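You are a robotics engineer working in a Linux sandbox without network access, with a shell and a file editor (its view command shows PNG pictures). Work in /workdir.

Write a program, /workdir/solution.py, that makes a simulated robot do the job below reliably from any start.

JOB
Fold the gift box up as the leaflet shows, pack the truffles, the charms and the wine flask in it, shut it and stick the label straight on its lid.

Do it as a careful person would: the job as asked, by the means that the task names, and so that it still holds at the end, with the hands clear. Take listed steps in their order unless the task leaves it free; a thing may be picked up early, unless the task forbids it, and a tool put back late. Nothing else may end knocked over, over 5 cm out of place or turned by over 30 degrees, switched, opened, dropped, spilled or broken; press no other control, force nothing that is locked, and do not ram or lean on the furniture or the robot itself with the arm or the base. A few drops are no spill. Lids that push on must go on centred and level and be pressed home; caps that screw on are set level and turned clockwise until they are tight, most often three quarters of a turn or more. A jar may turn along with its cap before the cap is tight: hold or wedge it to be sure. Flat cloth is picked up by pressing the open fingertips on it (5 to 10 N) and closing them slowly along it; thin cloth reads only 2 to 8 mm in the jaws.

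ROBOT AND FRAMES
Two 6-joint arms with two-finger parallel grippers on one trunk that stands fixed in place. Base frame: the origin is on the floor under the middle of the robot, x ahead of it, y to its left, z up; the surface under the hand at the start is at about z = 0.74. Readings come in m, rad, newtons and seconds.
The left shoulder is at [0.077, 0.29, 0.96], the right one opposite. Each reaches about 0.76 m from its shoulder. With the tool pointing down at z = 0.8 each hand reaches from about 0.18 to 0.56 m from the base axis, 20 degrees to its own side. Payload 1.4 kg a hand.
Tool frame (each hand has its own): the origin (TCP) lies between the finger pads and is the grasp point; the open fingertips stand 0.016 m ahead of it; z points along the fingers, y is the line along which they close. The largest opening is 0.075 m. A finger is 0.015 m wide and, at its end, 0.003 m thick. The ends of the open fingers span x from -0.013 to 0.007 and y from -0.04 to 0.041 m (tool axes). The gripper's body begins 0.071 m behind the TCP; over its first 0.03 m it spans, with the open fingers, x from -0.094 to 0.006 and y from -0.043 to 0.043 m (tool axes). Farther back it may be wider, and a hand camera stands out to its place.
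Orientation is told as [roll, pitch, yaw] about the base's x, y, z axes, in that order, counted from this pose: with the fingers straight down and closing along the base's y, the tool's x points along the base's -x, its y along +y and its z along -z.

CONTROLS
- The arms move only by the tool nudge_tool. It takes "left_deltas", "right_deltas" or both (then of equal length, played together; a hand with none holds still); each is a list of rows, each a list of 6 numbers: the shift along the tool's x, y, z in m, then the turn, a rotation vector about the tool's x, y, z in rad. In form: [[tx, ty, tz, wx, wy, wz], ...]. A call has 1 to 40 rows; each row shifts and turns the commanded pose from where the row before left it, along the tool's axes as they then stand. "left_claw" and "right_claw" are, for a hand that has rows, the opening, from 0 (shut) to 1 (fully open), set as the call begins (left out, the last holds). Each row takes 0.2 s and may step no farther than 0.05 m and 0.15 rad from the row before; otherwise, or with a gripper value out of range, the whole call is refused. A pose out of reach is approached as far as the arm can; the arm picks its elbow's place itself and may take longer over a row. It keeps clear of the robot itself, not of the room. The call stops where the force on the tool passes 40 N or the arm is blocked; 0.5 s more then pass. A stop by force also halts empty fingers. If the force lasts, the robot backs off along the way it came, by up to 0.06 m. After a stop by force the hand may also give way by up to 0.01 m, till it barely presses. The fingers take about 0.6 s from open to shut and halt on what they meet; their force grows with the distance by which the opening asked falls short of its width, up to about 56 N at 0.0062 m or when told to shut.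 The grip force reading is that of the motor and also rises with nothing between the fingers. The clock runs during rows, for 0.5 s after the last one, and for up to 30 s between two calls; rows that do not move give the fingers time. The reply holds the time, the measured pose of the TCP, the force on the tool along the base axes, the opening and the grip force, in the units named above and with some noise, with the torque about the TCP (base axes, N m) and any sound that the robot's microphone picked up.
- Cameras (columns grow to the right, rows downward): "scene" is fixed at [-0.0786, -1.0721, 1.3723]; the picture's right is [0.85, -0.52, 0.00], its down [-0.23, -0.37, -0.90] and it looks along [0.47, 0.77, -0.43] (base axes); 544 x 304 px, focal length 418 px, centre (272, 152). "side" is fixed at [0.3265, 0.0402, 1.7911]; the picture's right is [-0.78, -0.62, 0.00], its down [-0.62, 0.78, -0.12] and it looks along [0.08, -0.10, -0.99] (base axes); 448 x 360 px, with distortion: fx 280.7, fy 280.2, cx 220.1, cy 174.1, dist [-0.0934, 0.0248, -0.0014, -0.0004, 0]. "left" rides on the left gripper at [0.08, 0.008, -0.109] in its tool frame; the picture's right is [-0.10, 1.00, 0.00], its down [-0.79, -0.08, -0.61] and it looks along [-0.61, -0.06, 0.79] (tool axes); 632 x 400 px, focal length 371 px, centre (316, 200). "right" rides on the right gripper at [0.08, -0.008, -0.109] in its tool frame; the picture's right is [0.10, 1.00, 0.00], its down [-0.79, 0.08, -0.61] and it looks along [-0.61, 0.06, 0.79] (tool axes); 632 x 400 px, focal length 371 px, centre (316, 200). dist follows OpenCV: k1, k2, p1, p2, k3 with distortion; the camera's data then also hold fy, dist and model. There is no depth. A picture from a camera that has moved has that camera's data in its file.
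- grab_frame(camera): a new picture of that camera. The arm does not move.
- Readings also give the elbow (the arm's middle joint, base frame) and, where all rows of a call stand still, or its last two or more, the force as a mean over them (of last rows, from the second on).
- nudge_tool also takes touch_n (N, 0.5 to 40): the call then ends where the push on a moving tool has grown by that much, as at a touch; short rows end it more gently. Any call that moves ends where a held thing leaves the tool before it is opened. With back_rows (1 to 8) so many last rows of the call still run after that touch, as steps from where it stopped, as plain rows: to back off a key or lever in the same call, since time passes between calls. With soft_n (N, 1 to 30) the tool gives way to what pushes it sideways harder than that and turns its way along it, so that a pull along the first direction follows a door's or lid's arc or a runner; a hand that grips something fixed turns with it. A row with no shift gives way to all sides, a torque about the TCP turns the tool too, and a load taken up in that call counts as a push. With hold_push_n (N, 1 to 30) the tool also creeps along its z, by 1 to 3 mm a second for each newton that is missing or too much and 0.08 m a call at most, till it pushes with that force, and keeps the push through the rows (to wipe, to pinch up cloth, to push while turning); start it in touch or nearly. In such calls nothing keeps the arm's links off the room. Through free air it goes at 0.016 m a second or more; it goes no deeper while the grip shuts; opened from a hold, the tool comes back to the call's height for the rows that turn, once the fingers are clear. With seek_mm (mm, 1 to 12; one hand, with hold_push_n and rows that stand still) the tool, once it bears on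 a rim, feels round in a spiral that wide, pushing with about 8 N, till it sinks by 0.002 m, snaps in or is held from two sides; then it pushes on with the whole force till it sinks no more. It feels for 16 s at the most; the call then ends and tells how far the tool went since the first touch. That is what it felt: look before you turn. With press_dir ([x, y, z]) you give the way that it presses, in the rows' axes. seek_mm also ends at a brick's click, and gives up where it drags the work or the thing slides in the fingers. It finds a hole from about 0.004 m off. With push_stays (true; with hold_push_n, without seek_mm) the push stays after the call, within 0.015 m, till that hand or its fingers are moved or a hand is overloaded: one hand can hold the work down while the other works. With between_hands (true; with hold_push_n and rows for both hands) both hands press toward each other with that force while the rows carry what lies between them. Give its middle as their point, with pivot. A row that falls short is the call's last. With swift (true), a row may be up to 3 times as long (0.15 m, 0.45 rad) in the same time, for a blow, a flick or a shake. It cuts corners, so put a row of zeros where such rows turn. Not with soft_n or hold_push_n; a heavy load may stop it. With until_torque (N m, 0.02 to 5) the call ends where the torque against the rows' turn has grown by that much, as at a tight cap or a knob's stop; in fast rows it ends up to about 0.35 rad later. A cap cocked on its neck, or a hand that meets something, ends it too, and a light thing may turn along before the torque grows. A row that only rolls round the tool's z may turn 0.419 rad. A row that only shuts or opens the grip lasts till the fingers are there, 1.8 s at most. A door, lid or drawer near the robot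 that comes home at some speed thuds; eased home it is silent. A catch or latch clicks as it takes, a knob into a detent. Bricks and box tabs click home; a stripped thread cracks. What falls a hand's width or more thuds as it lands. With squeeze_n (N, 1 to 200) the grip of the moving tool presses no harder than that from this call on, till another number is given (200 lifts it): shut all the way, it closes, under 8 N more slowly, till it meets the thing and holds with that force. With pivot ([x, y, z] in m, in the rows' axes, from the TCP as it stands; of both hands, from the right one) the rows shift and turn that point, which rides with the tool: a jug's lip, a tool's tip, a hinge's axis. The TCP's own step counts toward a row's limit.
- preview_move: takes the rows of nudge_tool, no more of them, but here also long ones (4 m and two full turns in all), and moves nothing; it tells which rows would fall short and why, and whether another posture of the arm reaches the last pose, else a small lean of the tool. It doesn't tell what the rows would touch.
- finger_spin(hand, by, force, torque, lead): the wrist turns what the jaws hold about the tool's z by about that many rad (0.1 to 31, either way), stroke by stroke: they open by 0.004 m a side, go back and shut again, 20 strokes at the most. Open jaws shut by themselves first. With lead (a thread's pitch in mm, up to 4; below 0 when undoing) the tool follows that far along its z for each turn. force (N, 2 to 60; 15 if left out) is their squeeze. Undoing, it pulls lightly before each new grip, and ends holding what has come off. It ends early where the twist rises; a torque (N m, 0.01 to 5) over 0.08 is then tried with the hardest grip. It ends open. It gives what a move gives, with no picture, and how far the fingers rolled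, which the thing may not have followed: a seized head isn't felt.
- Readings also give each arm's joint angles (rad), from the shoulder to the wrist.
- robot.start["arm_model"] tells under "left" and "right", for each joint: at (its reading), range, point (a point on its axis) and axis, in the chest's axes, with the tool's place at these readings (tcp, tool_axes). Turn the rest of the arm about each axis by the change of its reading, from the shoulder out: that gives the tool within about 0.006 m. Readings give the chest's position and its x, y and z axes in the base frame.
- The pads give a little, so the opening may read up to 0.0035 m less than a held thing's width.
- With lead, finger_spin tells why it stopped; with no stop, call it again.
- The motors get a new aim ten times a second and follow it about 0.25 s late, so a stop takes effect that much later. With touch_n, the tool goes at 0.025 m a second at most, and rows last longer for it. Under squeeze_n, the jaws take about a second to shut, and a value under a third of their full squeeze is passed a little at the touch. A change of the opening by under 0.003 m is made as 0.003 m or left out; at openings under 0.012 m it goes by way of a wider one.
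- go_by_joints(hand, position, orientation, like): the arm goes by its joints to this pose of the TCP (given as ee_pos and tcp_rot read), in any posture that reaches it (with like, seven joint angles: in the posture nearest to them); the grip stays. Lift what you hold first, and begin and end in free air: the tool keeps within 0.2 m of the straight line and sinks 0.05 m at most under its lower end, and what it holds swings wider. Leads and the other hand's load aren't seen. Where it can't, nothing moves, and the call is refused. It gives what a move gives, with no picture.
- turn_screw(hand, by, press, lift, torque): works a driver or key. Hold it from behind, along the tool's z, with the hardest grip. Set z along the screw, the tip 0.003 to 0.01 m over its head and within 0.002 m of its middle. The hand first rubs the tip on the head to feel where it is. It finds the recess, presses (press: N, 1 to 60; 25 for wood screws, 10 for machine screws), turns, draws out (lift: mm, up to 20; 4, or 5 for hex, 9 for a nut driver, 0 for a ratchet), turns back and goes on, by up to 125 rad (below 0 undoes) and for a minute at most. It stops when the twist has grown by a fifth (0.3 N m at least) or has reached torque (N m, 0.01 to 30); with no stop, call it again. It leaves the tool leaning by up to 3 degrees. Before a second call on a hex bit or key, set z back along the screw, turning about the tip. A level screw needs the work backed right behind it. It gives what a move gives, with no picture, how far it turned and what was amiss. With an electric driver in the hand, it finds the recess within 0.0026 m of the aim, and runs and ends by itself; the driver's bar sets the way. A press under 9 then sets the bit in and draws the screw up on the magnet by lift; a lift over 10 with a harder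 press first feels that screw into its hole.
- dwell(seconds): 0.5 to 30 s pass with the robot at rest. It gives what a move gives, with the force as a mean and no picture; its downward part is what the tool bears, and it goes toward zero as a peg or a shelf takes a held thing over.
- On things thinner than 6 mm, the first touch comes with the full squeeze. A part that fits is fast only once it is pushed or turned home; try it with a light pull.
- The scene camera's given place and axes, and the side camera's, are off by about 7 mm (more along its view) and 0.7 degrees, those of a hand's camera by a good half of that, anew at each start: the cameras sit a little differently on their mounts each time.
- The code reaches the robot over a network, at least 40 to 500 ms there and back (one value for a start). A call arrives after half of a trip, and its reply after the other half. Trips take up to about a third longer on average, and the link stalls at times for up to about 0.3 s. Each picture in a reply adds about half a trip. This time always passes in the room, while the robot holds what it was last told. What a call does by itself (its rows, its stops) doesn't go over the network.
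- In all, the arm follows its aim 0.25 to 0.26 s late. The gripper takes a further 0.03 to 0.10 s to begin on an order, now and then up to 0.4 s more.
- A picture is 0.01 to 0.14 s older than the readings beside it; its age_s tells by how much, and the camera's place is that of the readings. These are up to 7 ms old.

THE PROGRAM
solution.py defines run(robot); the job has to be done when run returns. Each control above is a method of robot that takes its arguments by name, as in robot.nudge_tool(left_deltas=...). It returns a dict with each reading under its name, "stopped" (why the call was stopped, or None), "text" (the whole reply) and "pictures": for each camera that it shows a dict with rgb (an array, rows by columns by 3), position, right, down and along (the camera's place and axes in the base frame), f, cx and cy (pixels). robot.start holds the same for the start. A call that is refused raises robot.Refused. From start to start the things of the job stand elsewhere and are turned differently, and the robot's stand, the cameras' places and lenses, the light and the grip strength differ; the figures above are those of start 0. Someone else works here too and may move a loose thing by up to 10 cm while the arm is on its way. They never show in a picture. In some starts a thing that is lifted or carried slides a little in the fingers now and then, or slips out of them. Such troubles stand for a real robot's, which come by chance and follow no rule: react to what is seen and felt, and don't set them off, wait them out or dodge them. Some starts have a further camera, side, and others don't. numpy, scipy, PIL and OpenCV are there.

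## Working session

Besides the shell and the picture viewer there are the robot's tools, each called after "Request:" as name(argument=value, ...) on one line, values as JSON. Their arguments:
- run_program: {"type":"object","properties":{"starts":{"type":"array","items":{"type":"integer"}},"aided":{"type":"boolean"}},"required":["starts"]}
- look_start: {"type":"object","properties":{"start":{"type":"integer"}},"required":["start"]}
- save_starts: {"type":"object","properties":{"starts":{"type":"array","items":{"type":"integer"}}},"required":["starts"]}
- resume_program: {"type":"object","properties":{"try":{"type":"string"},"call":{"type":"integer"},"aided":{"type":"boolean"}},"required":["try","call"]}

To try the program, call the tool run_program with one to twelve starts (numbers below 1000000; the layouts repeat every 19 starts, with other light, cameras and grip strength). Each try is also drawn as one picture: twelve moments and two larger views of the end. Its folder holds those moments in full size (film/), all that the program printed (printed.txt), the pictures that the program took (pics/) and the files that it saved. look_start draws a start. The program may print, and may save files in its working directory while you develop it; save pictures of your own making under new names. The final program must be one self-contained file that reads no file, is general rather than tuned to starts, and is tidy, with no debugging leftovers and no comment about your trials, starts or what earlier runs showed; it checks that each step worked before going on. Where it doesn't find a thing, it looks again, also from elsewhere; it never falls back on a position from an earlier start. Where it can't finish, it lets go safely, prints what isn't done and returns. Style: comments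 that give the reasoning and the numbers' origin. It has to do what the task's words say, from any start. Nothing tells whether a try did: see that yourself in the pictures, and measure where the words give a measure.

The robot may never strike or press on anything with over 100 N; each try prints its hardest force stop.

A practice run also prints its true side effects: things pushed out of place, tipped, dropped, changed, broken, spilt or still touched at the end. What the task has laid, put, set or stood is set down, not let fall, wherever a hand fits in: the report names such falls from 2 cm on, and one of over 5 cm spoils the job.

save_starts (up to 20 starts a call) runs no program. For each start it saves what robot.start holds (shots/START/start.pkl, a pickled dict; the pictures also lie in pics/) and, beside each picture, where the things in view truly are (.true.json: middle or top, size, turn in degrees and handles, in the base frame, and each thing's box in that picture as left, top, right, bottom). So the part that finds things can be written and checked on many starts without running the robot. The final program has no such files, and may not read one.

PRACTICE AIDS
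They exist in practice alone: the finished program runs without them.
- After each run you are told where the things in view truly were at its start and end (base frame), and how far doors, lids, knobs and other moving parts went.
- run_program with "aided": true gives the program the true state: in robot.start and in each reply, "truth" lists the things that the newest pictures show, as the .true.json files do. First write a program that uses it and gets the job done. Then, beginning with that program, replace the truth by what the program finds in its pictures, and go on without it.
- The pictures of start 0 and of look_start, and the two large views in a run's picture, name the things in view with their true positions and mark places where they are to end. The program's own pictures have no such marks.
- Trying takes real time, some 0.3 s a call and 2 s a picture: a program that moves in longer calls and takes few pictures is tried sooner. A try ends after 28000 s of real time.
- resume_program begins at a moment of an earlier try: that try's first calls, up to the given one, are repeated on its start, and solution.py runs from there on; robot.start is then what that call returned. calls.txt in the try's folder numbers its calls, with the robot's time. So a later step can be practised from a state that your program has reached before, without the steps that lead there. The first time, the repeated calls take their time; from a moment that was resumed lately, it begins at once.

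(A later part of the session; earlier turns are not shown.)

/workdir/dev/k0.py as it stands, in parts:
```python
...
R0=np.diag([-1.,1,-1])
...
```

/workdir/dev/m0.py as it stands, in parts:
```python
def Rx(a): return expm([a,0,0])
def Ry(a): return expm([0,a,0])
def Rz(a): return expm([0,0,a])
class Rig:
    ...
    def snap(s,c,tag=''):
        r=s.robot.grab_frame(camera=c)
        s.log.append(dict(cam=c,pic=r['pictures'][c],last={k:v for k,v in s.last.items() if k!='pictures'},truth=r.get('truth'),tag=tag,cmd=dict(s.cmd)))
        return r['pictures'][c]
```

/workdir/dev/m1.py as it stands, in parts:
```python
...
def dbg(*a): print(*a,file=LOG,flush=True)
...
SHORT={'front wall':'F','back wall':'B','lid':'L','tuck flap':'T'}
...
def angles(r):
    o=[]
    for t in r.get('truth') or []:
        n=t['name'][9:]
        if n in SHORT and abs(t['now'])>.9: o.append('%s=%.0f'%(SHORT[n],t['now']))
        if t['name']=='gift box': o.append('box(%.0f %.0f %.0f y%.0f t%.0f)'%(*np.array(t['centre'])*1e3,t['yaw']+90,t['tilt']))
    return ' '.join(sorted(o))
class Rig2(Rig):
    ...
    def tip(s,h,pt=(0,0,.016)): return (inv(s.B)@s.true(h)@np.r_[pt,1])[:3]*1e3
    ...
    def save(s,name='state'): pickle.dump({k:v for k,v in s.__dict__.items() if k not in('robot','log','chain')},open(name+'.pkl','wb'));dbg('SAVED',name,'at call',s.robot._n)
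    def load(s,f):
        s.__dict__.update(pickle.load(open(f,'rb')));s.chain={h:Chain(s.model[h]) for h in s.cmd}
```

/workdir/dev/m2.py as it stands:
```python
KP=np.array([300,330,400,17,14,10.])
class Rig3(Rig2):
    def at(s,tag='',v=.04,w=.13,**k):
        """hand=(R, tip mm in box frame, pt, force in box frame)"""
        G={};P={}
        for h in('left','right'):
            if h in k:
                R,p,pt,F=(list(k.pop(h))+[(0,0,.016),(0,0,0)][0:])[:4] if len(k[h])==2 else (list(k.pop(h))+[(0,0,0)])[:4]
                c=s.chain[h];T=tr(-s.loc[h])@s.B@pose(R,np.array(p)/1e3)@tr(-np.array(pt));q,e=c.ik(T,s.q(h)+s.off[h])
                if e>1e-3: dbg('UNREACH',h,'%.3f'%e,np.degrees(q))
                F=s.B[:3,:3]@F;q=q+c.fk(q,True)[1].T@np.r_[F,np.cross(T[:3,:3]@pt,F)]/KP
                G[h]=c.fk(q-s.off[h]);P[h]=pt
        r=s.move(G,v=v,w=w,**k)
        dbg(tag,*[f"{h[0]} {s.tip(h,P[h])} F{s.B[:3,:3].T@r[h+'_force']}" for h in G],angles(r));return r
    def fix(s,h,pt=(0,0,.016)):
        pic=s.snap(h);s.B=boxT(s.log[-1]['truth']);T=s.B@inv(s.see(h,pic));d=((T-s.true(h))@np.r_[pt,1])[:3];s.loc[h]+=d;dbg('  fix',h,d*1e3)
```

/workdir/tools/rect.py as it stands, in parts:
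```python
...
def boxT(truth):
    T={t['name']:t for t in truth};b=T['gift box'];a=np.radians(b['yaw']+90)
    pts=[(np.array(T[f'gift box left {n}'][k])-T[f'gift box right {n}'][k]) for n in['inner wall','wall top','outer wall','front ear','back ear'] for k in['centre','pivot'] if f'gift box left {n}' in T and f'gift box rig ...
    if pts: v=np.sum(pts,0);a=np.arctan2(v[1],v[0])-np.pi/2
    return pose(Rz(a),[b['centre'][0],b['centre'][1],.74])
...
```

Request:
resume_program(try="012_start7", call=19, aided=true)

```text
start 7: the program ran to its end; ended at 150 s after 75 calls; force stops 0; side effects: gift box is still touched; picture: runs/018_start7/film.png
truly, at the start (base frame, m): gift box middle [0.383, 0.024, 0.741], turned -70.0 degrees; truffles middle [0.388, 0.352, 0.753], turned 74.0 degrees; gift box inside top [0.387, 0.026, 0.743], turned -70.0 degrees; charms middle [0.47, 0.328, 0.753], turned 74.0 degrees; wine flask middle [0.307, 0.376, 0.755], turned 164.0 degrees; label middle [0.395, -0.358, 0.815], turned -105.0 degrees; gift box left inner wall middle [0.313, 0.218, 0.741], turned to 0.0 degrees (shut 90.0, open 0.0); gift box left wall top middle [0.326, 0.182, 0.741], turned to 0.0 degrees (shut 90.0, open 0.0); gift box left outer wall middle [0.339, 0.146, 0.741], turned to -0.0 degrees (shut 90.0, open 0.0); gift box front wall middle [0.297, -0.007, 0.741], turned to 0.0 degrees (shut 90.0, open 0.0); gift box right front ear middle [0.338, -0.115, 0.741], turned to -0.0 degrees (shut 90.0, open 0.0); gift box left back ear middle [0.429, 0.164, 0.741], turned to 0.0 degrees (shut 90.0, open 0.0); gift box left front ear middle [0.259, 0.101, 0.741], turned to -0.0 degrees (shut 90.0, open 0.0); gift tray middle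 [0.388, 0.352, 0.746], turned 74.0 degrees; gift box right outer wall middle [0.428, -0.097, 0.741], turned to -0.0 degrees (shut 90.0, open 0.0); gift box left lid wing middle [0.517, 0.189, 0.741], turned to 0.0 degrees (shut 90.0, open 0.0)
truly, at the end (base frame, m): gift box middle [0.389, 0.029, 0.741], turned -74.0 degrees; truffles middle [0.388, 0.352, 0.753], turned 74.0 degrees; gift box inside top [0.393, 0.03, 0.743], turned -74.0 degrees; charms middle [0.47, 0.328, 0.753], turned 74.0 degrees; wine flask middle [0.307, 0.376, 0.755], turned 164.0 degrees; label middle [0.395, -0.358, 0.815], turned -105.0 degrees; gift box right outer wall middle [0.424, -0.095, 0.742], turned to 0.0 degrees (shut 90.0, open 0.0); gift box right back ear middle [0.508, -0.057, 0.742], turned to 0.1 degrees (shut 90.0, open 0.0); gift box back wall middle [0.478, 0.054, 0.742], turned to 0.1 degrees (shut 90.0, open 0.0); gift box left inner wall middle [0.333, 0.227, 0.746], turned to -0.7 degrees (shut 90.0, open 0.0); gift box right wall top middle [0.435, -0.133, 0.742], turned to -0.0 degrees (shut 90.0, open 0.0); gift box left wall top middle [0.343, 0.19, 0.745], turned to -1.1 degrees (shut 90.0, open 0.0); gift box right front ear middle [0.333, -0.107, 0.742], turned to 0.0 degrees (shut 90.0, open 0.0); gift box right inner wall middle [0.445, -0.169, 0.742], turned to -0.0 degrees (shut 90.0, open 0.0); gift box left outer wall middle [0.354, 0.153, 0.743], turned to 2.7 degrees (shut 90.0, open 0.0); gift box right lid wing middle [0.594, -0.026, 0.742], turned to 0.0 degrees (shut 90.0, open 0.0)
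truly, parts that move: gift box left inner wall turns from 90 (shut) to 0 (open) degrees: 0 at the start, -0.7 to 12.9 on the way, -0.7 at the end; gift box left wall top turns from 90 (shut) to 0 (open) degrees: 0 at the start, -1.1 to 13.8 on the way, -1.1 at the end; gift box left outer wall turns from 90 (shut) to 0 (open) degrees: -0 at the start, -0 to 19 on the way, 2.7 at the end; gift box front wall turns from 90 (shut) to 0 (open) degrees: 0 at the start, 0 to 3.1 on the way, -0 at the end; gift box right front ear turns from 90 (shut) to 0 (open) degrees: -0 at the start, -0 to -0 on the way, 0 at the end; gift box left back ear turns from 90 (shut) to 0 (open) degrees: 0 at the start, 0 to 0 on the way, 0 at the end; gift box left front ear turns from 90 (shut) to 0 (open) degrees: -0 at the start, -0 to 6.4 on the way, -0 at the end; gift box right outer wall turns from 90 (shut) to 0 (open) degrees: -0 at the start, -0 to -0 on the way, 0 at the end
```

```bash
cd /workdir; grep '^==\|^in\|!!\|fix\|SAVED' $(ls -d runs/* | tail -1)/dbg.txt | sed 's/ r \[.*\] / /'
```

```text
  fix right [1.3 3.1 1.4]
  fix left [4.1 5.3 0.2]
in l [-120.5   48.7    2.6] F[-5.7  1.8  0.8] box(384 25 741 y19 t0)
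== F 10 6 0.007 -0.0 [2.8, -0.0] -0.0
in l [-121.3   47.8    3.6] F[-5.2  0.1  1.7] box(386 27 741 y18 t0)
== F 20 6 0.003 -0.0 [2.1, 0.7] 0.7
in l [-121.6   47.9    3.7] F[-6.6 -1.1  1.0] box(387 28 741 y17 t0)
== F 20 6 0.007 0.7 [2.4, 0.1] 0.1
in l [-119.7   47.5    4.8] F[-4.8 -1.8  0.8] box(390 30 741 y15 t0)
== F 30 6 0.003 0.1 [-0.0] -0.0
in l [-121.8   45.9    1.3] F[-5.4 -0.9  3.8] box(390 31 741 y15 t0)
== F 0 6 0.003 -0.0 [3.1, -0.0] -0.0
  fix left [-1.0 -4.1  1.6]
in l [-79.8 137.2   1.3] F[0.0 3.6 0.3] box(390 30 741 y15 t0)
== ear 10 4 0.004 [6.4, -0.0] -0.0
  fix left [-0.3 -0.1 -1.4]
in l [-74.5 122.2   5.9] F[-0.2  1.0 -0.2] box(390 30 741 y15 t0)
== ear 20 4 0.004 [-0.0] -0.0
  fix left [-0.2  0.2  1.0]
in l [-71.6 107.6   5.1] F[ 0.3  0.3 -0.5] box(389 29 741 y16 t0)
== ear 10 7 0.004 [-0.0] -0.0
  fix left [-0.3 -1.5  6.1]
in l [  1.1 243.8   3.1] F[ 4.2  6.8 11.4] box(389 29 741 y16 t0)
== side l [  1.2 238.8   9.0] F[ 2.5  2.4 -0.1] box(389 29 741 y16 t0) lo=2
== side l [  1.4 237.8  18.6] F[-0.5  3.1 -1.9] box(389 29 741 y16 t0) li=2 lo=4 lt=2
== side l [  1.9 235.3  33.2] F[ 0.2  3.5 -1.1] box(389 29 741 y16 t0) li=5 lo=7 lt=5
== side l [  2.3 230.3  48.5] F[-1.0  3.1 -0.5] box(389 29 741 y16 t0) li=8 lo=10 lt=9
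== side l [  2.1 223.1  63.2] F[ 1.4  2.9 -0.8] box(389 29 741 y16 t0) li=11 lo=14 lt=12
== side l [  1.9 213.2  78.7] F[2.8 1.7 0.0] box(389 29 741 y16 t0) li=13 lo=19 lt=14
== off l [  1.9 259.8  79.5] F[ 0.9 -1.0 -0.7] box(389 29 741 y16 t0) lo=3 lt=-1
SAVED state at call 76
```

```bash
cd /workdir; cat > dev/e9.py <<'EOF'
def run(robot):
    g=Rig3(robot);g.load('/workdir/runs/018_start7/state.pkl');T=(0,0,.016);pt=(0,.0375,.016);X=0
    g.loc['left'][2]-=.003
    R=Rx(-np.radians(15))@R0
    g.at(left=(R,[X,252,10],pt));g.at('dn',left=(R,[X,246,0],pt,(0,0,-2)),v=.003,still=2)
    g.at('in',left=(R,[X,232,0],pt,(0,-3,-2)),v=.004,still=1)
    for y,z in((228,20),(218,50),(200,80),(175,105),(145,120)): g.at('== side',left=(R,[X,y,z],pt),v=.01)
    g.snap('left')
    for y,z in((175,105),(200,80),(218,50),(250,40)): g.at('== back',left=(R,[X,y,z],pt),v=.01)
    R=Rx(-np.radians(40))@R0
    g.at(left=(R,[X,255,10]),left_claw=0,still=2);g.at(left=(R,[X,200,10]),v=.01)
    def arc(a,r=58): a=np.radians(a);return [X,93.4+r*np.cos(a),r*np.sin(a)]
    g.at('== in',left=(R,arc(30,70)),v=.01);prev=30
    for a in(60,90,120,150):
        for b in range(prev,a+1,15): r=g.at('',left=(R,arc(b)),v=.01)
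        r=robot.dwell(seconds=1);dbg('== at',a,angles(r),r['left_force']);prev=max(20,a-90)
        for b in range(a,prev-1,-15): r=g.at('== rel %d'%b,left=(R,arc(b)),v=.01)
    g.snap('left');r=robot.dwell(seconds=25);dbg('==',angles(r));g.save()
EOF
cat dev/k0.py dev/m0.py dev/m1.py dev/m2.py dev/e9.py > solution.py; tail -2 runs/018_start7/calls.txt
```

```text
93 149.6 s nudge_tool
94 149.8 s grab_frame
```

Request:
resume_program(try="018_start7", call=94, aided=true)

```text
start 7: the program ran to its end; ended at 259 s after 68 calls; force stops 11, the hardest at 55 N; side effects: gift box is still touched; gift box left inner is still touched; picture: runs/019_start7/film.png
truly, at the start (base frame, m): gift box middle [0.383, 0.024, 0.741], turned -70.0 degrees; truffles middle [0.388, 0.352, 0.753], turned 74.0 degrees; gift box inside top [0.387, 0.026, 0.743], turned -70.0 degrees; charms middle [0.47, 0.328, 0.753], turned 74.0 degrees; wine flask middle [0.307, 0.376, 0.755], turned 164.0 degrees; label middle [0.395, -0.358, 0.815], turned -105.0 degrees; gift box left inner wall middle [0.313, 0.218, 0.741], turned to 0.0 degrees (shut 90.0, open 0.0); gift box left wall top middle [0.326, 0.182, 0.741], turned to 0.0 degrees (shut 90.0, open 0.0); gift box left outer wall middle [0.339, 0.146, 0.741], turned to -0.0 degrees (shut 90.0, open 0.0); gift box front wall middle [0.297, -0.007, 0.741], turned to 0.0 degrees (shut 90.0, open 0.0); gift box right front ear middle [0.338, -0.115, 0.741], turned to -0.0 degrees (shut 90.0, open 0.0); gift box left back ear middle [0.429, 0.164, 0.741], turned to 0.0 degrees (shut 90.0, open 0.0); gift box left front ear middle [0.259, 0.101, 0.741], turned to -0.0 degrees (shut 90.0, open 0.0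); gift tray middle [0.388, 0.352, 0.746], turned 74.0 degrees; gift box right outer wall middle [0.428, -0.097, 0.741], turned to -0.0 degrees (shut 90.0, open 0.0); gift box left lid wing middle [0.517, 0.189, 0.741], turned to 0.0 degrees (shut 90.0, open 0.0)
truly, at the end (base frame, m): gift box middle [0.419, -0.062, 0.743], turned -72.0 degrees; truffles middle [0.388, 0.352, 0.753], turned 74.0 degrees; gift box inside top [0.423, -0.061, 0.744], turned -72.0 degrees; charms middle [0.47, 0.328, 0.753], turned 74.0 degrees; wine flask middle [0.307, 0.376, 0.755], turned 164.0 degrees; label middle [0.395, -0.36, 0.815], turned -106.0 degrees; gift box left inner wall middle [0.357, 0.122, 0.777], turned to 37.7 degrees (shut 90.0, open 0.0); gift box back wall middle [0.507, -0.033, 0.744], turned to -0.8 degrees (shut 90.0, open 0.0); gift box left wall top middle [0.366, 0.096, 0.751], turned to 3.3 degrees (shut 90.0, open 0.0); gift box left outer wall middle [0.379, 0.06, 0.746], turned to 5.9 degrees (shut 90.0, open 0.0); gift box right back ear middle [0.542, -0.143, 0.744], turned to 0.3 degrees (shut 90.0, open 0.0); gift box right outer wall middle [0.46, -0.185, 0.743], turned to 0.0 degrees (shut 90.0, open 0.0); gift box front wall middle [0.332, -0.091, 0.742], turned to 1.3 degrees (shut 90.0, open 0.0); gift box left back ear middle [0.469, 0.075, 0.744], turned to 0.1 degrees (shut 90.0, open 0.0); gift box lid middle [0.593, -0.005, 0.745], turned to -0.0 degrees (shut 90.0, open 0.0); gift box left front ear middle [0.297, 0.018, 0.742], turned to 0.3 degrees (shut 90.0, open 0.0)
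truly, parts that move: gift box left inner wall turns from 90 (shut) to 0 (open) degrees: 0 at the start, -0.9 to 58 on the way, 37.7 at the end; gift box left wall top turns from 90 (shut) to 0 (open) degrees: 0 at the start, -1.8 to 13.8 on the way, 3.3 at the end; gift box left outer wall turns from 90 (shut) to 0 (open) degrees: -0 at the start, -0.1 to 56.3 on the way, 5.9 at the end; gift box front wall turns from 90 (shut) to 0 (open) degrees: 0 at the start, 0 to 3.1 on the way, 1.3 at the end; gift box right front ear turns from 90 (shut) to 0 (open) degrees: -0 at the start, -0 to 0.2 on the way, 0.2 at the end; gift box left back ear turns from 90 (shut) to 0 (open) degrees: 0 at the start, 0 to 0.1 on the way, 0.1 at the end; gift box left front ear turns from 90 (shut) to 0 (open) degrees: -0 at the start, -0 to 6.4 on the way, 0.3 at the end; gift box right outer wall turns from 90 (shut) to 0 (open) degrees: -0 at the start, -0 to 0.2 on the way, 0 at the end
```

```bash
cd /workdir; grep '^==\|^in\|!!\|fix\|SAVED' $(ls -d runs/* | tail -1)/dbg.txt | sed 's/ r \[.*\] / /'
```

```text
in l [  2.2 237.0   0.5] F[-2.0  4.4  5.7] box(389 29 741 y16 t0) lo=3 lt=-1
== side l [  2.7 236.2  18.9] F[ 1.1  2.7 -1.3] box(389 29 741 y16 t0) lo=8 lt=1
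== side l [  3.4 227.2  47.8] F[ 0.5  3.3 -1.5] box(389 29 741 y16 t0) li=8 lo=13 lt=8
== side l [  2.1 207.8  78.3] F[ 0.2  2.5 -0.6] box(389 29 741 y16 t0) li=12 lo=24 lt=13
== side l [  1.8 181.2 103.3] F[ 0.9  0.9 -1.0] box(389 29 741 y16 t0) li=12 lo=39 lt=12
== side l [  0.2 148.4 119.9] F[-2.6  4.1  0.2] box(389 29 741 y16 t0) li=10 lo=56 lt=10
== back l [ -0.9 177.0 103.9] F[-0.4  0.2  0.2] box(389 29 741 y16 t0) li=6 lo=48 lt=6
== back l [ -2.0 202.4  80.0] F[-0.1 -0.1  1.0] box(389 29 741 y16 t0) li=4 lo=36 lt=4
== back l [ -3.1 222.4  49.8] F[-2.5  1.8  1.7] box(389 29 741 y16 t0) li=2 lo=24 lt=2
== back l [  1.1 249.4  39.6] F[ 0.4 -0.4  0.1] box(389 29 741 y16 t0) li=1 lo=24 lt=1
   !! ['stopped in row 6 (right hand): the force on the tool passed its limit at 40 N (the readings are from after the stop); the commanded pose is now the measured one']
== in l [-10.4 192.8  20.0] F[-0.3  6.7 10.3] box(400 -4 741 y19 t0) li=22
== at 60 box(409 -38 741 y20 t0) li=53 [-5.6, 21.2, 23.9]
== rel 60 l [-15.9 134.7  47.8] F[-0.8 21.7 22.7] box(409 -38 741 y20 t0) li=53
== rel 45 l [-16.1 139.1  44.6] F[-1.1 18.8 21.8] box(409 -38 741 y20 t0) li=50
== rel 30 l [-16.7 142.9  40.1] F[-2.4 24.5 30.6] box(409 -38 742 y20 t0) li=46 lt=-1
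   !! ['stopped in row 2 (left hand): the force on the tool passed its limit at 46 N (the readings are from after the stop); the commanded pose is now the measured one']
== at 90 box(416 -61 742 y20 t0) li=48 lt=6 [-2.9, 5.0, 3.4]
== rel 90 l [-12.1 102.5  50.7] F[-1.3 10.4  7.2] box(418 -68 742 y20 t0) li=50 lt=4
== rel 75 l [ -9.5 109.0  53.3] F[ 0.9 -1.9  0.0] box(418 -67 742 y20 t0) li=41 lo=4 lt=6
== rel 60 l [ -7.9 118.4  51.8] F[-0.2 -1.9  2.1] box(416 -61 742 y19 t1) li=38 lo=4 lt=6
== rel 45 l [ -6.2 127.7  45.1] F[-0.2 -2.8  2.2] F=1 box(415 -54 742 y19 t1) li=41 lt=6
== rel 30 l [ -6.3 131.9  40.2] F[-2.5 -0.1  6.1] F=1 box(416 -52 742 y19 t0) li=41 lt=2
   !! ['stopped in row 2 (left hand): the force on the tool passed its limit at 48 N (the readings are from after the stop); the commanded pose is now the measured one']
== at 120 F=1 box(419 -68 742 y19 t0) li=52 lt=3 [0.5, 5.0, 6.1]
   !! ['stopped in row 3 (left hand): the force on the tool passed its limit at 50 N (the readings are from after the stop); the commanded pose is now the measured one']
== rel 120 l [ -9.5 100.4  51.2] F[2.4 5.7 5.6] F=1 box(420 -68 742 y19 t0) li=54 lt=3
== rel 105 l [-9.8 96.3 51.0] F[-0.8 24.2 24.2] F=1 box(420 -69 742 y20 t0) li=58
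== rel 90 l [ -8.9 100.7  51.5] F[0.9 3.8 0.8] F=1 box(420 -69 742 y20 t0) li=49 lt=5
== rel 75 l [ -7.0 106.0  56.1] F[ 2.3 -1.5 -0.8] F=1 box(421 -69 742 y19 t0) li=39 lo=6 lt=5
== rel 60 l [ -5.2 114.7  54.1] F[ 2.7 -2.5 -0.8] F=1 box(419 -64 742 y19 t1) li=36 lo=6 lt=4
== rel 45 l [ -5.1 124.7  46.1] F[-2.5 -1.4  2.8] B=-1 F=1 box(417 -56 743 y19 t1) li=40 lo=2 lt=4
== rel 30 l [ -4.9 129.4  40.1] F[ 0.3 -1.4  5.6] F=1 box(417 -54 742 y19 t0) li=41 lt=2
   !! ['stopped in row 2 (left hand): the force on the tool passed its limit at 45 N (the readings are from after the stop); the commanded pose is now the measured one']
   !! ['stopped in row 4 (left hand): the force on the tool passed its limit at 52 N (the readings are from after the stop); the commanded pose is now the measured one']
   !! ['stopped in row 3 (left hand): the force on the tool passed its limit at 55 N (the readings are from after the stop); the commanded pose is now the measured one']
   !! ['stopped in row 3 (left hand): the force on the tool passed its limit at 46 N (the readings are from after the stop); the commanded pose is now the measured one']
== at 150 F=1 box(421 -71 742 y19 t0) li=55 [0.4, 6.0, 5.9]
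   !! ['stopped in row 3 (left hand): the force on the tool passed its limit at 52 N (the readings are from after the stop); the commanded pose is now the measured one']
== rel 150 l [-9.2 96.7 51.3] F[0.7 4.6 6.3] F=1 box(421 -71 742 y19 t0) li=52 lt=4
   !! ['stopped in row 3 (left hand): the force on the tool passed its limit at 51 N (the readings are from after the stop); the commanded pose is now the measured one']
== rel 135 l [-9.6 95.6 51.2] F[-0.9  6.4  8.9] F=1 box(421 -71 742 y20 t0) li=53 lt=4
   !! ['stopped in row 4 (left hand): the force on the tool passed its limit at 50 N (the readings are from after the stop); the commanded pose is now the measured one']
== rel 120 l [-10.3  95.1  51.0] F[1.0 4.8 6.7] F=1 box(421 -72 742 y20 t0) li=54 lt=2
== rel 105 l [-10.0  94.1  49.8] F[ 1.5 16.4 17.1] F=1 box(422 -72 742 y20 t0) li=56
== rel 90 l [-8.3 97.8 52.2] F[1.1 2.8 0.0] F=1 box(423 -72 742 y20 t0) li=47 lo=2 lt=4
== rel 75 l [ -5.7 104.3  56.7] F[ 1.3 -1.0 -1.0] F=1 box(422 -71 742 y19 t1) li=38 lo=7 lt=4
== rel 60 l [ -5.1 115.1  53.6] F[-1.6 -0.7  1.3] F=1 box(420 -63 743 y19 t1) li=37 lo=6 lt=3
== F=1 box(419 -62 743 y18 t1) li=38 lo=6 lt=3
SAVED state at call 69
```

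```bash
cd /workdir; cat > dev/e9.py <<'EOF'
def run(robot):
    g=Rig3(robot);g.load('/workdir/runs/018_start7/state.pkl');T=(0,0,.016);pt=(0,.0375,.016);X=-20
    g.loc['left'][2]-=.003
    R=Rx(-np.radians(15))@R0
    g.at(left=(R,[X,252,10],pt),right=(Rx(.75)@R0,[35,-65,1],T,(0,0,-12)));g.at('dn',left=(R,[X,246,0],pt,(0,0,-2)),v=.003,still=2)
    g.at('in',left=(R,[X,232,0],pt,(0,-3,-2)),v=.004,still=1)
    for y,z in((228,20),(218,50),(200,80),(175,105),(145,118),(120,115)): g.at('',left=(R,[X,y,z],pt),v=.01)
    def arc(a,r=110): a=np.radians(a);return [X,93.4+r*np.cos(a),r*np.sin(a)]
    g.at('== closing',left=(R,arc(88)),left_claw=0,v=.01,still=3);prev=90;R=Rx(-np.radians(30))@R0
    for a in(100,120,140,160):
        for b in range(prev,a+1,10): r=g.at('',left=(R,arc(b,100)),v=.015)
        r=robot.dwell(seconds=1);dbg('== at',a,angles(r),r['left_force']);prev=a-70
        for b in range(a,prev-1,-10): r=g.at('',left=(R,arc(b,100 if b>80 else 125)),v=.015)
        dbg('== rel',angles(r))
        if r['stopped']: return
    g.snap('left');r=robot.dwell(seconds=25);dbg('==',angles(r));g.save()
EOF
cat dev/k0.py dev/m0.py dev/m1.py dev/m2.py dev/e9.py > solution.py
```

```text
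(no output)
```

Request:
resume_program(try="018_start7", call=94, aided=true)

```text
start 7: the program ran to its end; ended at 269 s after 80 calls; force stops 2, the hardest at 40 N; side effects: gift box is still touched; gift box left inner is still touched; picture: runs/020_start7/film.png
truly, at the start (base frame, m): gift box middle [0.383, 0.024, 0.741], turned -70.0 degrees; truffles middle [0.388, 0.352, 0.753], turned 74.0 degrees; gift box inside top [0.387, 0.026, 0.743], turned -70.0 degrees; charms middle [0.47, 0.328, 0.753], turned 74.0 degrees; wine flask middle [0.307, 0.376, 0.755], turned 164.0 degrees; label middle [0.395, -0.358, 0.815], turned -105.0 degrees; gift box left inner wall middle [0.313, 0.218, 0.741], turned to 0.0 degrees (shut 90.0, open 0.0); gift box left wall top middle [0.326, 0.182, 0.741], turned to 0.0 degrees (shut 90.0, open 0.0); gift box left outer wall middle [0.339, 0.146, 0.741], turned to -0.0 degrees (shut 90.0, open 0.0); gift box front wall middle [0.297, -0.007, 0.741], turned to 0.0 degrees (shut 90.0, open 0.0); gift box right front ear middle [0.338, -0.115, 0.741], turned to -0.0 degrees (shut 90.0, open 0.0); gift box left back ear middle [0.429, 0.164, 0.741], turned to 0.0 degrees (shut 90.0, open 0.0); gift box left front ear middle [0.259, 0.101, 0.741], turned to -0.0 degrees (shut 90.0, open 0.0); gift tray middle [0.388, 0.352, 0.746], turned 74.0 degrees; gift box right outer wall middle [0.428, -0.097, 0.741], turned to -0.0 degrees (shut 90.0, open 0.0); gift box left lid wing middle [0.517, 0.189, 0.741], turned to 0.0 degrees (shut 90.0, open 0.0)
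truly, at the end (base frame, m): gift box middle [0.395, -0.007, 0.742], turned -72.0 degrees; truffles middle [0.388, 0.352, 0.753], turned 74.0 degrees; gift box inside top [0.399, -0.006, 0.744], turned -72.0 degrees; charms middle [0.47, 0.328, 0.753], turned 74.0 degrees; wine flask middle [0.307, 0.376, 0.755], turned 164.0 degrees; label middle [0.395, -0.358, 0.815], turned -105.0 degrees; gift box left inner wall middle [0.355, 0.11, 0.841], turned to -114.9 degrees (shut 90.0, open 0.0); gift box left wall top middle [0.361, 0.095, 0.811], turned to 97.9 degrees (shut 90.0, open 0.0); gift box back wall middle [0.483, 0.021, 0.743], turned to -1.5 degrees (shut 90.0, open 0.0); gift box left outer wall middle [0.363, 0.09, 0.777], turned to 75.0 degrees (shut 90.0, open 0.0); gift box right back ear middle [0.517, -0.089, 0.743], turned to 1.1 degrees (shut 90.0, open 0.0); gift box right outer wall middle [0.435, -0.13, 0.742], turned to 0.0 degrees (shut 90.0, open 0.0); gift box right wall top middle [0.447, -0.167, 0.742], turned to 0.0 degrees (shut 90.0, open 0.0); gift box left front ear middle [0.273, 0.074, 0.742], turned to 0.4 degrees (shut 90.0, open 0.0); gift box front wall middle [0.308, -0.036, 0.742], turned to 1.3 degrees (shut 90.0, open 0.0); gift box lid middle [0.569, 0.049, 0.742], turned to 0.5 degrees (shut 90.0, open 0.0)
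truly, parts that move: gift box left inner wall turns from 90 (shut) to 0 (open) degrees: 0 at the start, -140 to 18 on the way, -114.9 at the end; gift box left wall top turns from 90 (shut) to 0 (open) degrees: 0 at the start, -37.8 to 168.7 on the way, 97.9 at the end; gift box left outer wall turns from 90 (shut) to 0 (open) degrees: -0 at the start, -0.2 to 148.9 on the way, 75 at the end; gift box front wall turns from 90 (shut) to 0 (open) degrees: 0 at the start, -1.8 to 1.6 on the way, 1.3 at the end; gift box right front ear turns from 90 (shut) to 0 (open) degrees: -0 at the start, -0 to 6.7 on the way, 1.3 at the end; gift box left back ear turns from 90 (shut) to 0 (open) degrees: 0 at the start, 0 to 0.5 on the way, 0.5 at the end; gift box left front ear turns from 90 (shut) to 0 (open) degrees: -0 at the start, -0 to 0.5 on the way, 0.4 at the end; gift box right outer wall turns from 90 (shut) to 0 (open) degrees: -0 at the start, -0 to 8.1 on the way, 0 at the end
```

```bash
cd /workdir; tail -n +8 $(ls -d runs/* | tail -1)/dbg.txt | sed 's/ r \[.*\] / /; s/box(.*t0)//; s/F\[[^]]*\]//' | cut -c1-110
```

```text
 l [-19.0 149.6 117.7]   li=10 lo=54 lt=11
 l [-19.9 126.5 114.0]   li=7 lo=67 lt=8
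== closing l [-19.1  92.0 115.1]   li=-13 lo=100 lt=-13
 l [-19.0  85.9 105.8]   li=-23 lo=114 lt=-33
 l [-20.2  73.3 101.7]   li=-26 lo=122 lt=-38
== at 100  li=-26 lo=122 lt=-38 [-1.9, 3.0, 3.9]
 l [-20.2  73.1 101.8]   li=-26 lo=122 lt=-38
 l [-18.1  85.8 105.5]   li=-22 lo=114 lt=-35
 l [-20.5 116.5 120.9]  box(388 28 745 y16 t2) li=-10 lo=84 lt=-16 rbe=2 rfe=2 ro=2
 l [-20.5 136.4 116.5]  box(388 28 745 y17 t2) li=-4 lo=70 lt=-8 rbe=2 rfe=2 ro=2
 l [-20.1 153.0 109.5]  box(388 28 745 y16 t2) li=3 lo=57 lt=-4 rbe=2 rfe=2 ro=3
 l [-19.8 168.2  99.3]  box(389 29 746 y16 t3) li=10 lo=44 rbe=2 rfe=2 ro=3
 l [-19.2 181.1  84.8]  box(388 30 745 y16 t2) li=11 lo=34 lt=10 rbe=2 rfe=2 ro=2
 l [-19.5 190.5  69.3]   li=13 lo=27 lt=14 rbe=1 rfe=1
== rel  li=13 lo=27 lt=14 rbe=1 rfe=1
 l [-21.4 188.0  46.9]   li=18 lo=5 lt=39 rbe=1 rfe=1
 l [-22.0 183.6  57.1]   li=13 lo=12 lt=39 rbe=1 rfe=1
 l [-23.0 175.5  67.9]   li=9 lo=20 lt=36 rbe=1 rfe=1
 l [-24.4 167.8  75.2]   li=7 lo=26 lt=35 rbe=1 rfe=1
 l [-24.8 160.3  80.0]   li=6 lo=29 lt=36 rbe=1 rfe=1
 l [-27.2 152.6  81.9]   li=4 lo=30 lt=39 rbe=1 rfe=1
 l [-29.4 145.8  80.5]   lo=28 lt=49 rbe=1 rfe=1
 l [-32.0 137.9  75.4]   li=-5 lo=22 lt=63 rbe=1 rfe=1
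 l [-34.8 128.8  68.4]   li=-10 lo=16 lt=77 rbe=1 rfe=1
 l [-37.9 117.1  59.8]   li=-10 lo=8 lt=87 rbe=1 rfe=1
== at 120  li=-10 lo=8 lt=87 rbe=1 rfe=1 [-6.7, 17.0, 3.5]
 l [-38.2 116.8  59.1]   li=-10 lo=8 lt=87 rbe=1 rfe=1
 l [-37.7 118.7  70.7]  box(399 -9 742 y23 t1) li=-12 lo=17 lt=75 rbe=1 rfe=1
 l [-38.8 118.7  82.8]   li=-12 lo=30 lt=56 rbe=1 rfe=1
 l [-37.0 118.1  91.2]   li=-12 lo=40 lt=40 rbe=1 rfe=1
 l [-31.5 118.0 120.7]  box(395 1 749 y21 t5) li=-8 lo=56 lt=9 rbe=4 rfe=4 ro=5
 l [-31.2 135.3 117.8]  box(394 6 752 y20 t7) li=-4 lo=44 lt=13 rbe=6 rfe=6 ro=7
 l [-30.4 151.2 111.1]  B=1 box(392 11 753 y19 t7) li=-2 lo=35 lt=18 rbe=7 rfe=7 ro=7
 l [-27.7 164.9 100.4]  B=1 box(392 15 753 y18 t7) li=1 lo=26 lt=22 rbe=7 rfe=7 ro=7
== rel B=1 box(392 15 753 y18 t7) li=1 lo=26 lt=22 rbe=7 rfe=7 ro=7
 l [-28.6 160.2  77.1]   li=-2 lo=30 lt=31 rbe=1 rfe=1
 l [-28.6 153.4  83.2]   li=-3 lo=34 lt=32 rbe=1 rfe=1
 l [-29.6 144.6  88.2]   li=-5 lo=39 lt=32 rbe=1 rfe=1
 l [-30.4 135.8  90.1]   li=-9 lo=39 lt=38 rbe=1 rfe=1
 l [-32.3 129.6  86.2]   li=-12 lo=34 lt=50 rbe=1 rfe=1
 l [-34.1 124.1  79.9]   li=-13 lo=27 lt=62 rbe=1 rfe=1
 l [-36.0 119.2  70.9]   li=-12 lo=19 lt=73 rbe=1 rfe=1
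 l [-39.1 110.2  60.8]   li=-9 lo=9 lt=82 rbe=1
 l [-40.8 101.4  49.7]   li=-10 lt=94 rbe=1
 l [-41.1  94.1  42.6]   li=-84 lt=169 rbe=1
== at 140  li=-84 lt=169 rbe=1 [-6.3, 22.6, 24.1]
 l [-41.2  93.9  42.7]   li=-84 lt=169 rbe=1
 l [-40.8  96.9  49.2]   li=-66 lo=2 lt=146 rbe=1
 l [-40.0  98.6  63.2]  box(403 -25 742 y23 t1) li=-70 lo=14 lt=135 rbe=1
 l [-38.9  98.2  78.1]  box(403 -25 742 y23 t1) li=-75 lo=28 lt=120 rbe=1
 l [-34.3  95.3  91.6]   li=-76 lo=44 lt=99 rbe=1 rfe=1
 l [-31.7  98.6  97.8]   li=-56 lo=51 lt=67 rbe=1 rfe=1
 l [-29.0 115.0 121.0]  box(397 -7 752 y20 t6) li=-41 lo=47 lt=48 rbe=6 ro=6
 l [-28.2 132.8 118.1]  B=1 box(394 0 755 y19 t8) li=-34 lo=37 lt=48 rbe=7 ro=8
== rel B=1 box(394 0 755 y19 t8) li=-34 lo=37 lt=48 rbe=7 ro=8
 l [-28.0 128.9  94.6]  box(395 -2 742 y18 t1) li=-38 lo=47 lt=50 rbe=1 rfe=1
 l [-27.4 115.8  98.8]   li=-62 lo=54 lt=69 rbe=1 rfe=1
 l [-27.1  95.7 104.0]   li=-98 lo=70 lt=88 rbe=1 rfe=1
 l [-25.2  69.9 105.7]   li=-112 lo=93 lt=75 rbe=1 rfe=1
 l [-24.2  50.8 102.1]   li=-111 lo=109 lt=58 rbe=1 rfe=1
 l [-23.9  35.0  95.0]   li=-110 lo=123 lt=44 rbe=1 rfe=1
 l [-23.2  21.3  84.4]   li=-110 lo=137 lt=30 rbe=1 rfe=1
 l [-23.9  14.1  73.3]   li=-140 lo=145 lt=54 rbe=1
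   !! ['stopped in row 2 (left hand): the force on the tool passed its limit at 40 N (the readings are from af
 l [-25.1   7.4  73.2]  B=-1 F=-2  li=-140 lo=148 lt=49 rbe=1
   !! ['stopped in row 3 (left hand): the force on the tool passed its limit at 40 N (the readings are from af
 l [-24.5 -14.3  70.1]  F=-2  li=-140 lo=148 lt=44 rbe=1
== at 160  li=-140 lo=146 lt=46 rbe=1 [-2.3, 5.6, 12.0]
 l [-26.9 -24.1  61.0]   li=-140 lo=149 lt=41 rbe=1
 l [-24.3 -19.2  68.2]  B=-4 F=2 L=2 box(405 -41 743 y17 t2) li=-140 lo=148 lt=43 rbe=1
 l [-25.7   0.1  73.5]  B=-3 F=1 L=2 box(398 -22 743 y17 t1) li=-140 lo=144 lt=50 rbe=1
 l [-25.7  15.7  82.2]  B=-2 F=1 box(395 -11 743 y18 t1) li=-135 lo=137 lt=54 rbe=1
 l [-25.4  30.9  92.9]  B=-2 F=1 box(395 -7 743 y18 t1) li=-128 lo=125 lt=59 rbe=1
 l [-25.9  47.0 100.9]  B=-2 F=1 box(395 -7 743 y18 t1) li=-125 lo=110 lt=70 rbe=1
 l [-26.9  64.7 104.7]  B=-2 F=1 box(395 -7 742 y18 t1) li=-124 lo=96 lt=85 rbe=1
 l [-28.7  86.3 104.4]  B=-2 F=1 box(395 -7 742 y18 t1) li=-115 lo=77 lt=95 rbe=1
== rel B=-2 F=1 box(395 -7 742 y18 t1) li=-115 lo=77 lt=95 rbe=1
== B=-2 F=1 box(395 -7 742 y18 t1) li=-115 lo=75 lt=98 rbe=1
SAVED state at call 81
```

```bash
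cd /workdir; cat > dev/e9.py <<'EOF'
def run(robot):
    g=Rig3(robot);g.load('/workdir/runs/018_start7/state.pkl');T=(0,0,.016);pt=(0,.0375,.016);X=-20
    g.loc['left'][2]-=.003
    R=Rx(-np.radians(15))@R0
    g.at(left=(R,[X,252,10],pt),right=(Rx(.7)@R0,[35,-65,1],T,(0,0,-12)));g.at('dn',left=(R,[X,246,0],pt,(0,0,-2)),v=.003,still=2)
    g.at('in',left=(R,[X,232,0],pt,(0,-3,-2)),v=.004,still=1)
    for y,z in((228,20),(218,50),(200,80),(175,105),(145,118),(120,122),(100,125)): r=g.at('',left=(R,[X,y,z],pt),v=.01)
    dbg('== at',angles(r))
    for y,z in((145,118),(180,105),(215,80),(250,70)): g.at('',left=(R,[X,y,z],pt),v=.01)
    def arc(a,r=130): a=np.radians(a);return [X,93.4+r*np.cos(a),r*np.sin(a)]
    g.at(left=(R,[X,260,170],pt));R=Rx(-np.radians(40))@R0
    g.at(left=(R,[X,260,170]),left_claw=0,still=3);r=g.at('== free',left=(R,arc(25,150)));prev=30
    for a in(100,120,140,160):
        for b in range(prev,a+1,10): r=g.at('',left=(R,arc(b)),v=.015)
        r=robot.dwell(seconds=1);dbg('== at',a,angles(r),r['left_force']);prev=max(30,a-80)
        for b in range(a,prev-1,-20): r=g.at('== rel %d'%b,left=(R,arc(b)),v=.015)
        if r['stopped']: return
    r=robot.dwell(seconds=25);dbg('==',angles(r));g.save()
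EOF
cat dev/k0.py dev/m0.py dev/m1.py dev/m2.py dev/e9.py > solution.py
```

```text
(no output)
```

Request:
resume_program(try="018_start7", call=94, aided=true)

```text
start 7: the program ran to its end; ended at 277 s after 81 calls; force stops 0; side effects: gift box is still touched; picture: runs/021_start7/film.png
truly, at the start (base frame, m): gift box middle [0.383, 0.024, 0.741], turned -70.0 degrees; truffles middle [0.388, 0.352, 0.753], turned 74.0 degrees; gift box inside top [0.387, 0.026, 0.743], turned -70.0 degrees; charms middle [0.47, 0.328, 0.753], turned 74.0 degrees; wine flask middle [0.307, 0.376, 0.755], turned 164.0 degrees; label middle [0.395, -0.358, 0.815], turned -105.0 degrees; gift box left inner wall middle [0.313, 0.218, 0.741], turned to 0.0 degrees (shut 90.0, open 0.0); gift box left wall top middle [0.326, 0.182, 0.741], turned to 0.0 degrees (shut 90.0, open 0.0); gift box left outer wall middle [0.339, 0.146, 0.741], turned to -0.0 degrees (shut 90.0, open 0.0); gift box front wall middle [0.297, -0.007, 0.741], turned to 0.0 degrees (shut 90.0, open 0.0); gift box right front ear middle [0.338, -0.115, 0.741], turned to -0.0 degrees (shut 90.0, open 0.0); gift box left back ear middle [0.429, 0.164, 0.741], turned to 0.0 degrees (shut 90.0, open 0.0); gift box left front ear middle [0.259, 0.101, 0.741], turned to -0.0 degrees (shut 90.0, open 0.0); gift tray middle [0.388, 0.352, 0.746], turned 74.0 degrees; gift box right outer wall middle [0.428, -0.097, 0.741], turned to -0.0 degrees (shut 90.0, open 0.0); gift box left lid wing middle [0.517, 0.189, 0.741], turned to 0.0 degrees (shut 90.0, open 0.0)
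truly, at the end (base frame, m): gift box middle [0.388, 0.027, 0.741], turned -73.0 degrees; truffles middle [0.388, 0.352, 0.753], turned 74.0 degrees; gift box inside top [0.392, 0.029, 0.743], turned -73.0 degrees; charms middle [0.47, 0.328, 0.753], turned 74.0 degrees; wine flask middle [0.307, 0.376, 0.755], turned 164.0 degrees; label middle [0.395, -0.358, 0.815], turned -105.0 degrees; gift box left inner wall middle [0.361, 0.119, 0.853], turned to 1.5 degrees (shut 90.0, open 0.0); gift box right outer wall middle [0.425, -0.096, 0.742], turned to 0.0 degrees (shut 90.0, open 0.0); gift box right back ear middle [0.508, -0.057, 0.742], turned to 0.0 degrees (shut 90.0, open 0.0); gift box left wall top middle [0.359, 0.125, 0.816], turned to 14.0 degrees (shut 90.0, open 0.0); gift box back wall middle [0.476, 0.054, 0.741], turned to 0.0 degrees (shut 90.0, open 0.0); gift box right wall top middle [0.436, -0.133, 0.742], turned to -0.0 degrees (shut 90.0, open 0.0); gift box left outer wall middle [0.36, 0.121, 0.777], turned to 83.2 degrees (shut 90.0, open 0.0); gift box right front ear middle [0.334, -0.109, 0.742], turned to 0.0 degrees (shut 90.0, open 0.0); gift box right inner wall middle [0.447, -0.17, 0.742], turned to -0.0 degrees (shut 90.0, open 0.0); gift box right lid wing middle [0.594, -0.024, 0.741], turned to 0.0 degrees (shut 90.0, open 0.0)
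truly, parts that move: gift box left inner wall turns from 90 (shut) to 0 (open) degrees: 0 at the start, -0.9 to 12.5 on the way, 1.5 at the end; gift box left wall top turns from 90 (shut) to 0 (open) degrees: 0 at the start, -1.1 to 30.4 on the way, 14 at the end; gift box left outer wall turns from 90 (shut) to 0 (open) degrees: -0 at the start, -0 to 141.6 on the way, 83.2 at the end; gift box front wall turns from 90 (shut) to 0 (open) degrees: 0 at the start, 0 to 0 on the way, -0 at the end; gift box right front ear turns from 90 (shut) to 0 (open) degrees: -0 at the start, -0 to -0 on the way, 0 at the end; gift box left back ear turns from 90 (shut) to 0 (open) degrees: 0 at the start, 0 to 0 on the way, 0 at the end; gift box left front ear turns from 90 (shut) to 0 (open) degrees: -0 at the start, -0 to -0 on the way, 0 at the end; gift box right outer wall turns from 90 (shut) to 0 (open) degrees: -0 at the start, -0 to -0 on the way, 0 at the end
```

```bash
cd /workdir; grep '^==\|!!' $(ls -d runs/* | tail -1)/dbg.txt | sed 's/ r \[.*\] / /; s/box(.*t0)//; s/F\[[^]]*\]//' | cut -c1-110
```

```text
== at  li=6 lo=79 lt=7
== free l [-17.7 228.9  64.2]   li=1 lo=36 lt=1
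== at 100  li=4 lo=96 lt=4 [-1.9, 0.4, 0.4]
== rel 100 l [-20.7  71.3 127.7]   li=4 lo=96 lt=4
== rel 80 l [-18.7 115.9 127.0]   li=3 lo=77 lt=4
== rel 60 l [-18.3 157.8 112.2]   li=2 lo=59 lt=2
== rel 40 l [-18.6 192.0  83.0]   li=1 lo=50 lt=1
== at 120  li=3 lo=117 lt=4 [-1.1, 1.7, 1.0]
== rel 120 l [-19.8  28.8 112.7]   li=3 lo=117 lt=4
== rel 100 l [-19.0  70.3 127.5]   li=3 lo=98 lt=4
== rel 80 l [-18.5 115.2 126.8]   li=2 lo=79 lt=2
== rel 60 l [-18.5 157.4 112.4]   li=1 lo=63 lt=1
== rel 40 l [-18.5 193.2  83.6]   li=1 lo=63 lt=1
== at 140  li=3 lo=138 lt=3 [-0.8, 1.5, 0.6]
== rel 140 l [-19.1  -6.4  84.5]   li=3 lo=138 lt=3
== rel 120 l [-17.9  29.0 112.0]   li=3 lo=118 lt=3
== rel 100 l [-17.5  70.3 127.4]   li=2 lo=98 lt=2
== rel 80 l [-17.8 115.7 126.9]   li=2 lo=79 lt=2
== rel 60 l [-17.0 158.1 112.2]   li=2 lo=77 lt=2
== at 160  li=12 lo=142 lt=30 [-1.9, 2.4, 3.1]
== rel 160 l [-19.3 -28.8  46.0]   li=12 lo=142 lt=30
== rel 140 l [-17.9  -7.5  83.5]   li=4 lo=132 lt=17
== rel 120 l [-17.5  27.6 112.2]   li=3 lo=113 lt=16
== rel 100 l [-17.9  70.3 126.6]   li=2 lo=93 lt=15
== rel 80 l [-16.5 114.9 126.8]   li=2 lo=83 lt=14
==  li=2 lo=83 lt=14
```

```bash
cd /workdir
cat > dev/e8.py <<'EOF'
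def ang(r,n):
    for t in r['truth']:
        if SHORT.get(t['name'][9:])==n: return t['now']
    return np.nan
def run(robot):
    g=Rig3(robot);g.load('/workdir/v/state7.pkl');T=(0,0,.016)
    RR=Rx(.55)@R0;H=[35,-65,1]
    g.at(right=(RR,[35,-65,100]),right_claw=0);g.at(right=(RR,[35,-65,25]),still=2);g.fix('right')
    pt=(0,-.0375,.016);Y=35;R=Ry(-np.radians(10))@Rz(-np.pi/2)@R0
    g.at(left=(R,[-133,Y+30,120],pt),left_claw=1);g.at(left=(R,[-133,Y,25],pt),still=2);g.fix('left',pt)
    g.at('R',right=(RR,[35,-65,3]),v=.01,still=2)
    g.at('R',right=(RR,H,T,(0,0,-8)),v=.004)
    r=g.at('R',right=(RR,H,T,(0,0,-28)),v=.004,still=2);g.B=boxT(r['truth'])
    for tilt,N in((10,4),(20,4),(30,4),(10,2),(20,7),(0,4)):
        R=Ry(-np.radians(tilt))@Rz(-np.pi/2)@R0
        g.at(left=(R,[-135,Y,8],pt))
        for stage in(0,1):
            g.at('dn',left=(R,[-131,Y,0+tilt/20],pt,(0,0,-3)),v=.003,still=2);a0=ang(r,'F')
            r=g.at('in',left=(R,[-127,Y,0+tilt/20],pt,(N+2,0,-3)),v=.004,still=1);A=[ang(r,'F')];z0=g.tip('left',pt)[2]
            for z in((3,5) if stage==0 else (5,10,15,20,26,33)):
                r=g.at('up',left=(R,[-127+z*z/142,Y,z],pt,(N,0,0)),v=.003);A.append((round(g.tip('left',pt)[2]-z0,1),round(71*np.sin(np.radians(ang(r,'F'))),1)))
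                if z>5 and A[-1][1]<2 or stage==0 and A[-1][1]>1.8: break
            r=g.at('off',left=(R,[-133,Y,z],pt),v=.003,still=2);g.B=boxT(r['truth']);dbg('== F',tilt,N,a0,str(A).replace('np.float64',''),ang(r,'F'))
        if ang(r,'F')>3: break
EOF
cat dev/k0.py dev/m0.py dev/m1.py dev/m2.py dev/e8.py > solution.py
```

```text
(no output)
```

Request:
resume_program(try="012_start7", call=19, aided=true)

```text
start 7: the program ran to its end; ended at 158 s after 79 calls; force stops 0; side effects: gift box is still touched; picture: runs/022_start7/film.png
truly, at the start (base frame, m): gift box middle [0.383, 0.024, 0.741], turned -70.0 degrees; truffles middle [0.388, 0.352, 0.753], turned 74.0 degrees; gift box inside top [0.387, 0.026, 0.743], turned -70.0 degrees; charms middle [0.47, 0.328, 0.753], turned 74.0 degrees; wine flask middle [0.307, 0.376, 0.755], turned 164.0 degrees; label middle [0.395, -0.358, 0.815], turned -105.0 degrees; gift box left inner wall middle [0.313, 0.218, 0.741], turned to 0.0 degrees (shut 90.0, open 0.0); gift box left wall top middle [0.326, 0.182, 0.741], turned to 0.0 degrees (shut 90.0, open 0.0); gift box left outer wall middle [0.339, 0.146, 0.741], turned to -0.0 degrees (shut 90.0, open 0.0); gift box front wall middle [0.297, -0.007, 0.741], turned to 0.0 degrees (shut 90.0, open 0.0); gift box right front ear middle [0.338, -0.115, 0.741], turned to -0.0 degrees (shut 90.0, open 0.0); gift box left back ear middle [0.429, 0.164, 0.741], turned to 0.0 degrees (shut 90.0, open 0.0); gift box left front ear middle [0.259, 0.101, 0.741], turned to -0.0 degrees (shut 90.0, open 0.0); gift tray middle [0.388, 0.352, 0.746], turned 74.0 degrees; gift box right outer wall middle [0.428, -0.097, 0.741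], turned to -0.0 degrees (shut 90.0, open 0.0); gift box left lid wing middle [0.517, 0.189, 0.741], turned to 0.0 degrees (shut 90.0, open 0.0)
truly, at the end (base frame, m): gift box middle [0.387, 0.027, 0.741], turned -72.0 degrees; truffles middle [0.388, 0.352, 0.753], turned 74.0 degrees; gift box inside top [0.391, 0.029, 0.743], turned -72.0 degrees; charms middle [0.47, 0.328, 0.753], turned 74.0 degrees; wine flask middle [0.307, 0.376, 0.755], turned 164.0 degrees; label middle [0.395, -0.358, 0.815], turned -105.0 degrees; gift box front wall middle [0.299, 0.0, 0.742], turned to 0.7 degrees (shut 90.0, open 0.0); gift box right outer wall middle [0.426, -0.096, 0.742], turned to 0.0 degrees (shut 90.0, open 0.0); gift box right back ear middle [0.508, -0.055, 0.742], turned to 0.1 degrees (shut 90.0, open 0.0); gift box left front ear middle [0.265, 0.11, 0.742], turned to -0.0 degrees (shut 90.0, open 0.0); gift box back wall middle [0.475, 0.055, 0.742], turned to 0.0 degrees (shut 90.0, open 0.0); gift box right wall top middle [0.437, -0.133, 0.742], turned to -0.0 degrees (shut 90.0, open 0.0); gift box right front ear middle [0.335, -0.11, 0.742], turned to 0.0 degrees (shut 90.0, open 0.0); gift box right inner wall middle [0.449, -0.169, 0.742], turned to -0.0 degrees (shut 90.0, open 0.0); gift box left outer wall middle [0.348, 0.15, 0.742], turned to 0.1 degrees (shut 90.0, open 0.0); gift box right lid wing middle [0.593, -0.021, 0.742], turned to 0.0 degrees (shut 90.0, open 0.0)
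truly, parts that move: gift box left inner wall turns from 90 (shut) to 0 (open) degrees: 0 at the start, 0 to 0 on the way, 0 at the end; gift box left wall top turns from 90 (shut) to 0 (open) degrees: 0 at the start, 0 to 0 on the way, 0 at the end; gift box left outer wall turns from 90 (shut) to 0 (open) degrees: -0 at the start, -0 to 0.4 on the way, 0.1 at the end; gift box front wall turns from 90 (shut) to 0 (open) degrees: 0 at the start, 0 to 9.3 on the way, 0.7 at the end; gift box right front ear turns from 90 (shut) to 0 (open) degrees: -0 at the start, -0 to -0 on the way, 0 at the end; gift box left back ear turns from 90 (shut) to 0 (open) degrees: 0 at the start, 0 to 0 on the way, 0 at the end; gift box left front ear turns from 90 (shut) to 0 (open) degrees: -0 at the start, -0 to -0 on the way, -0 at the end; gift box right outer wall turns from 90 (shut) to 0 (open) degrees: -0 at the start, -0 to -0 on the way, 0 at the end
```

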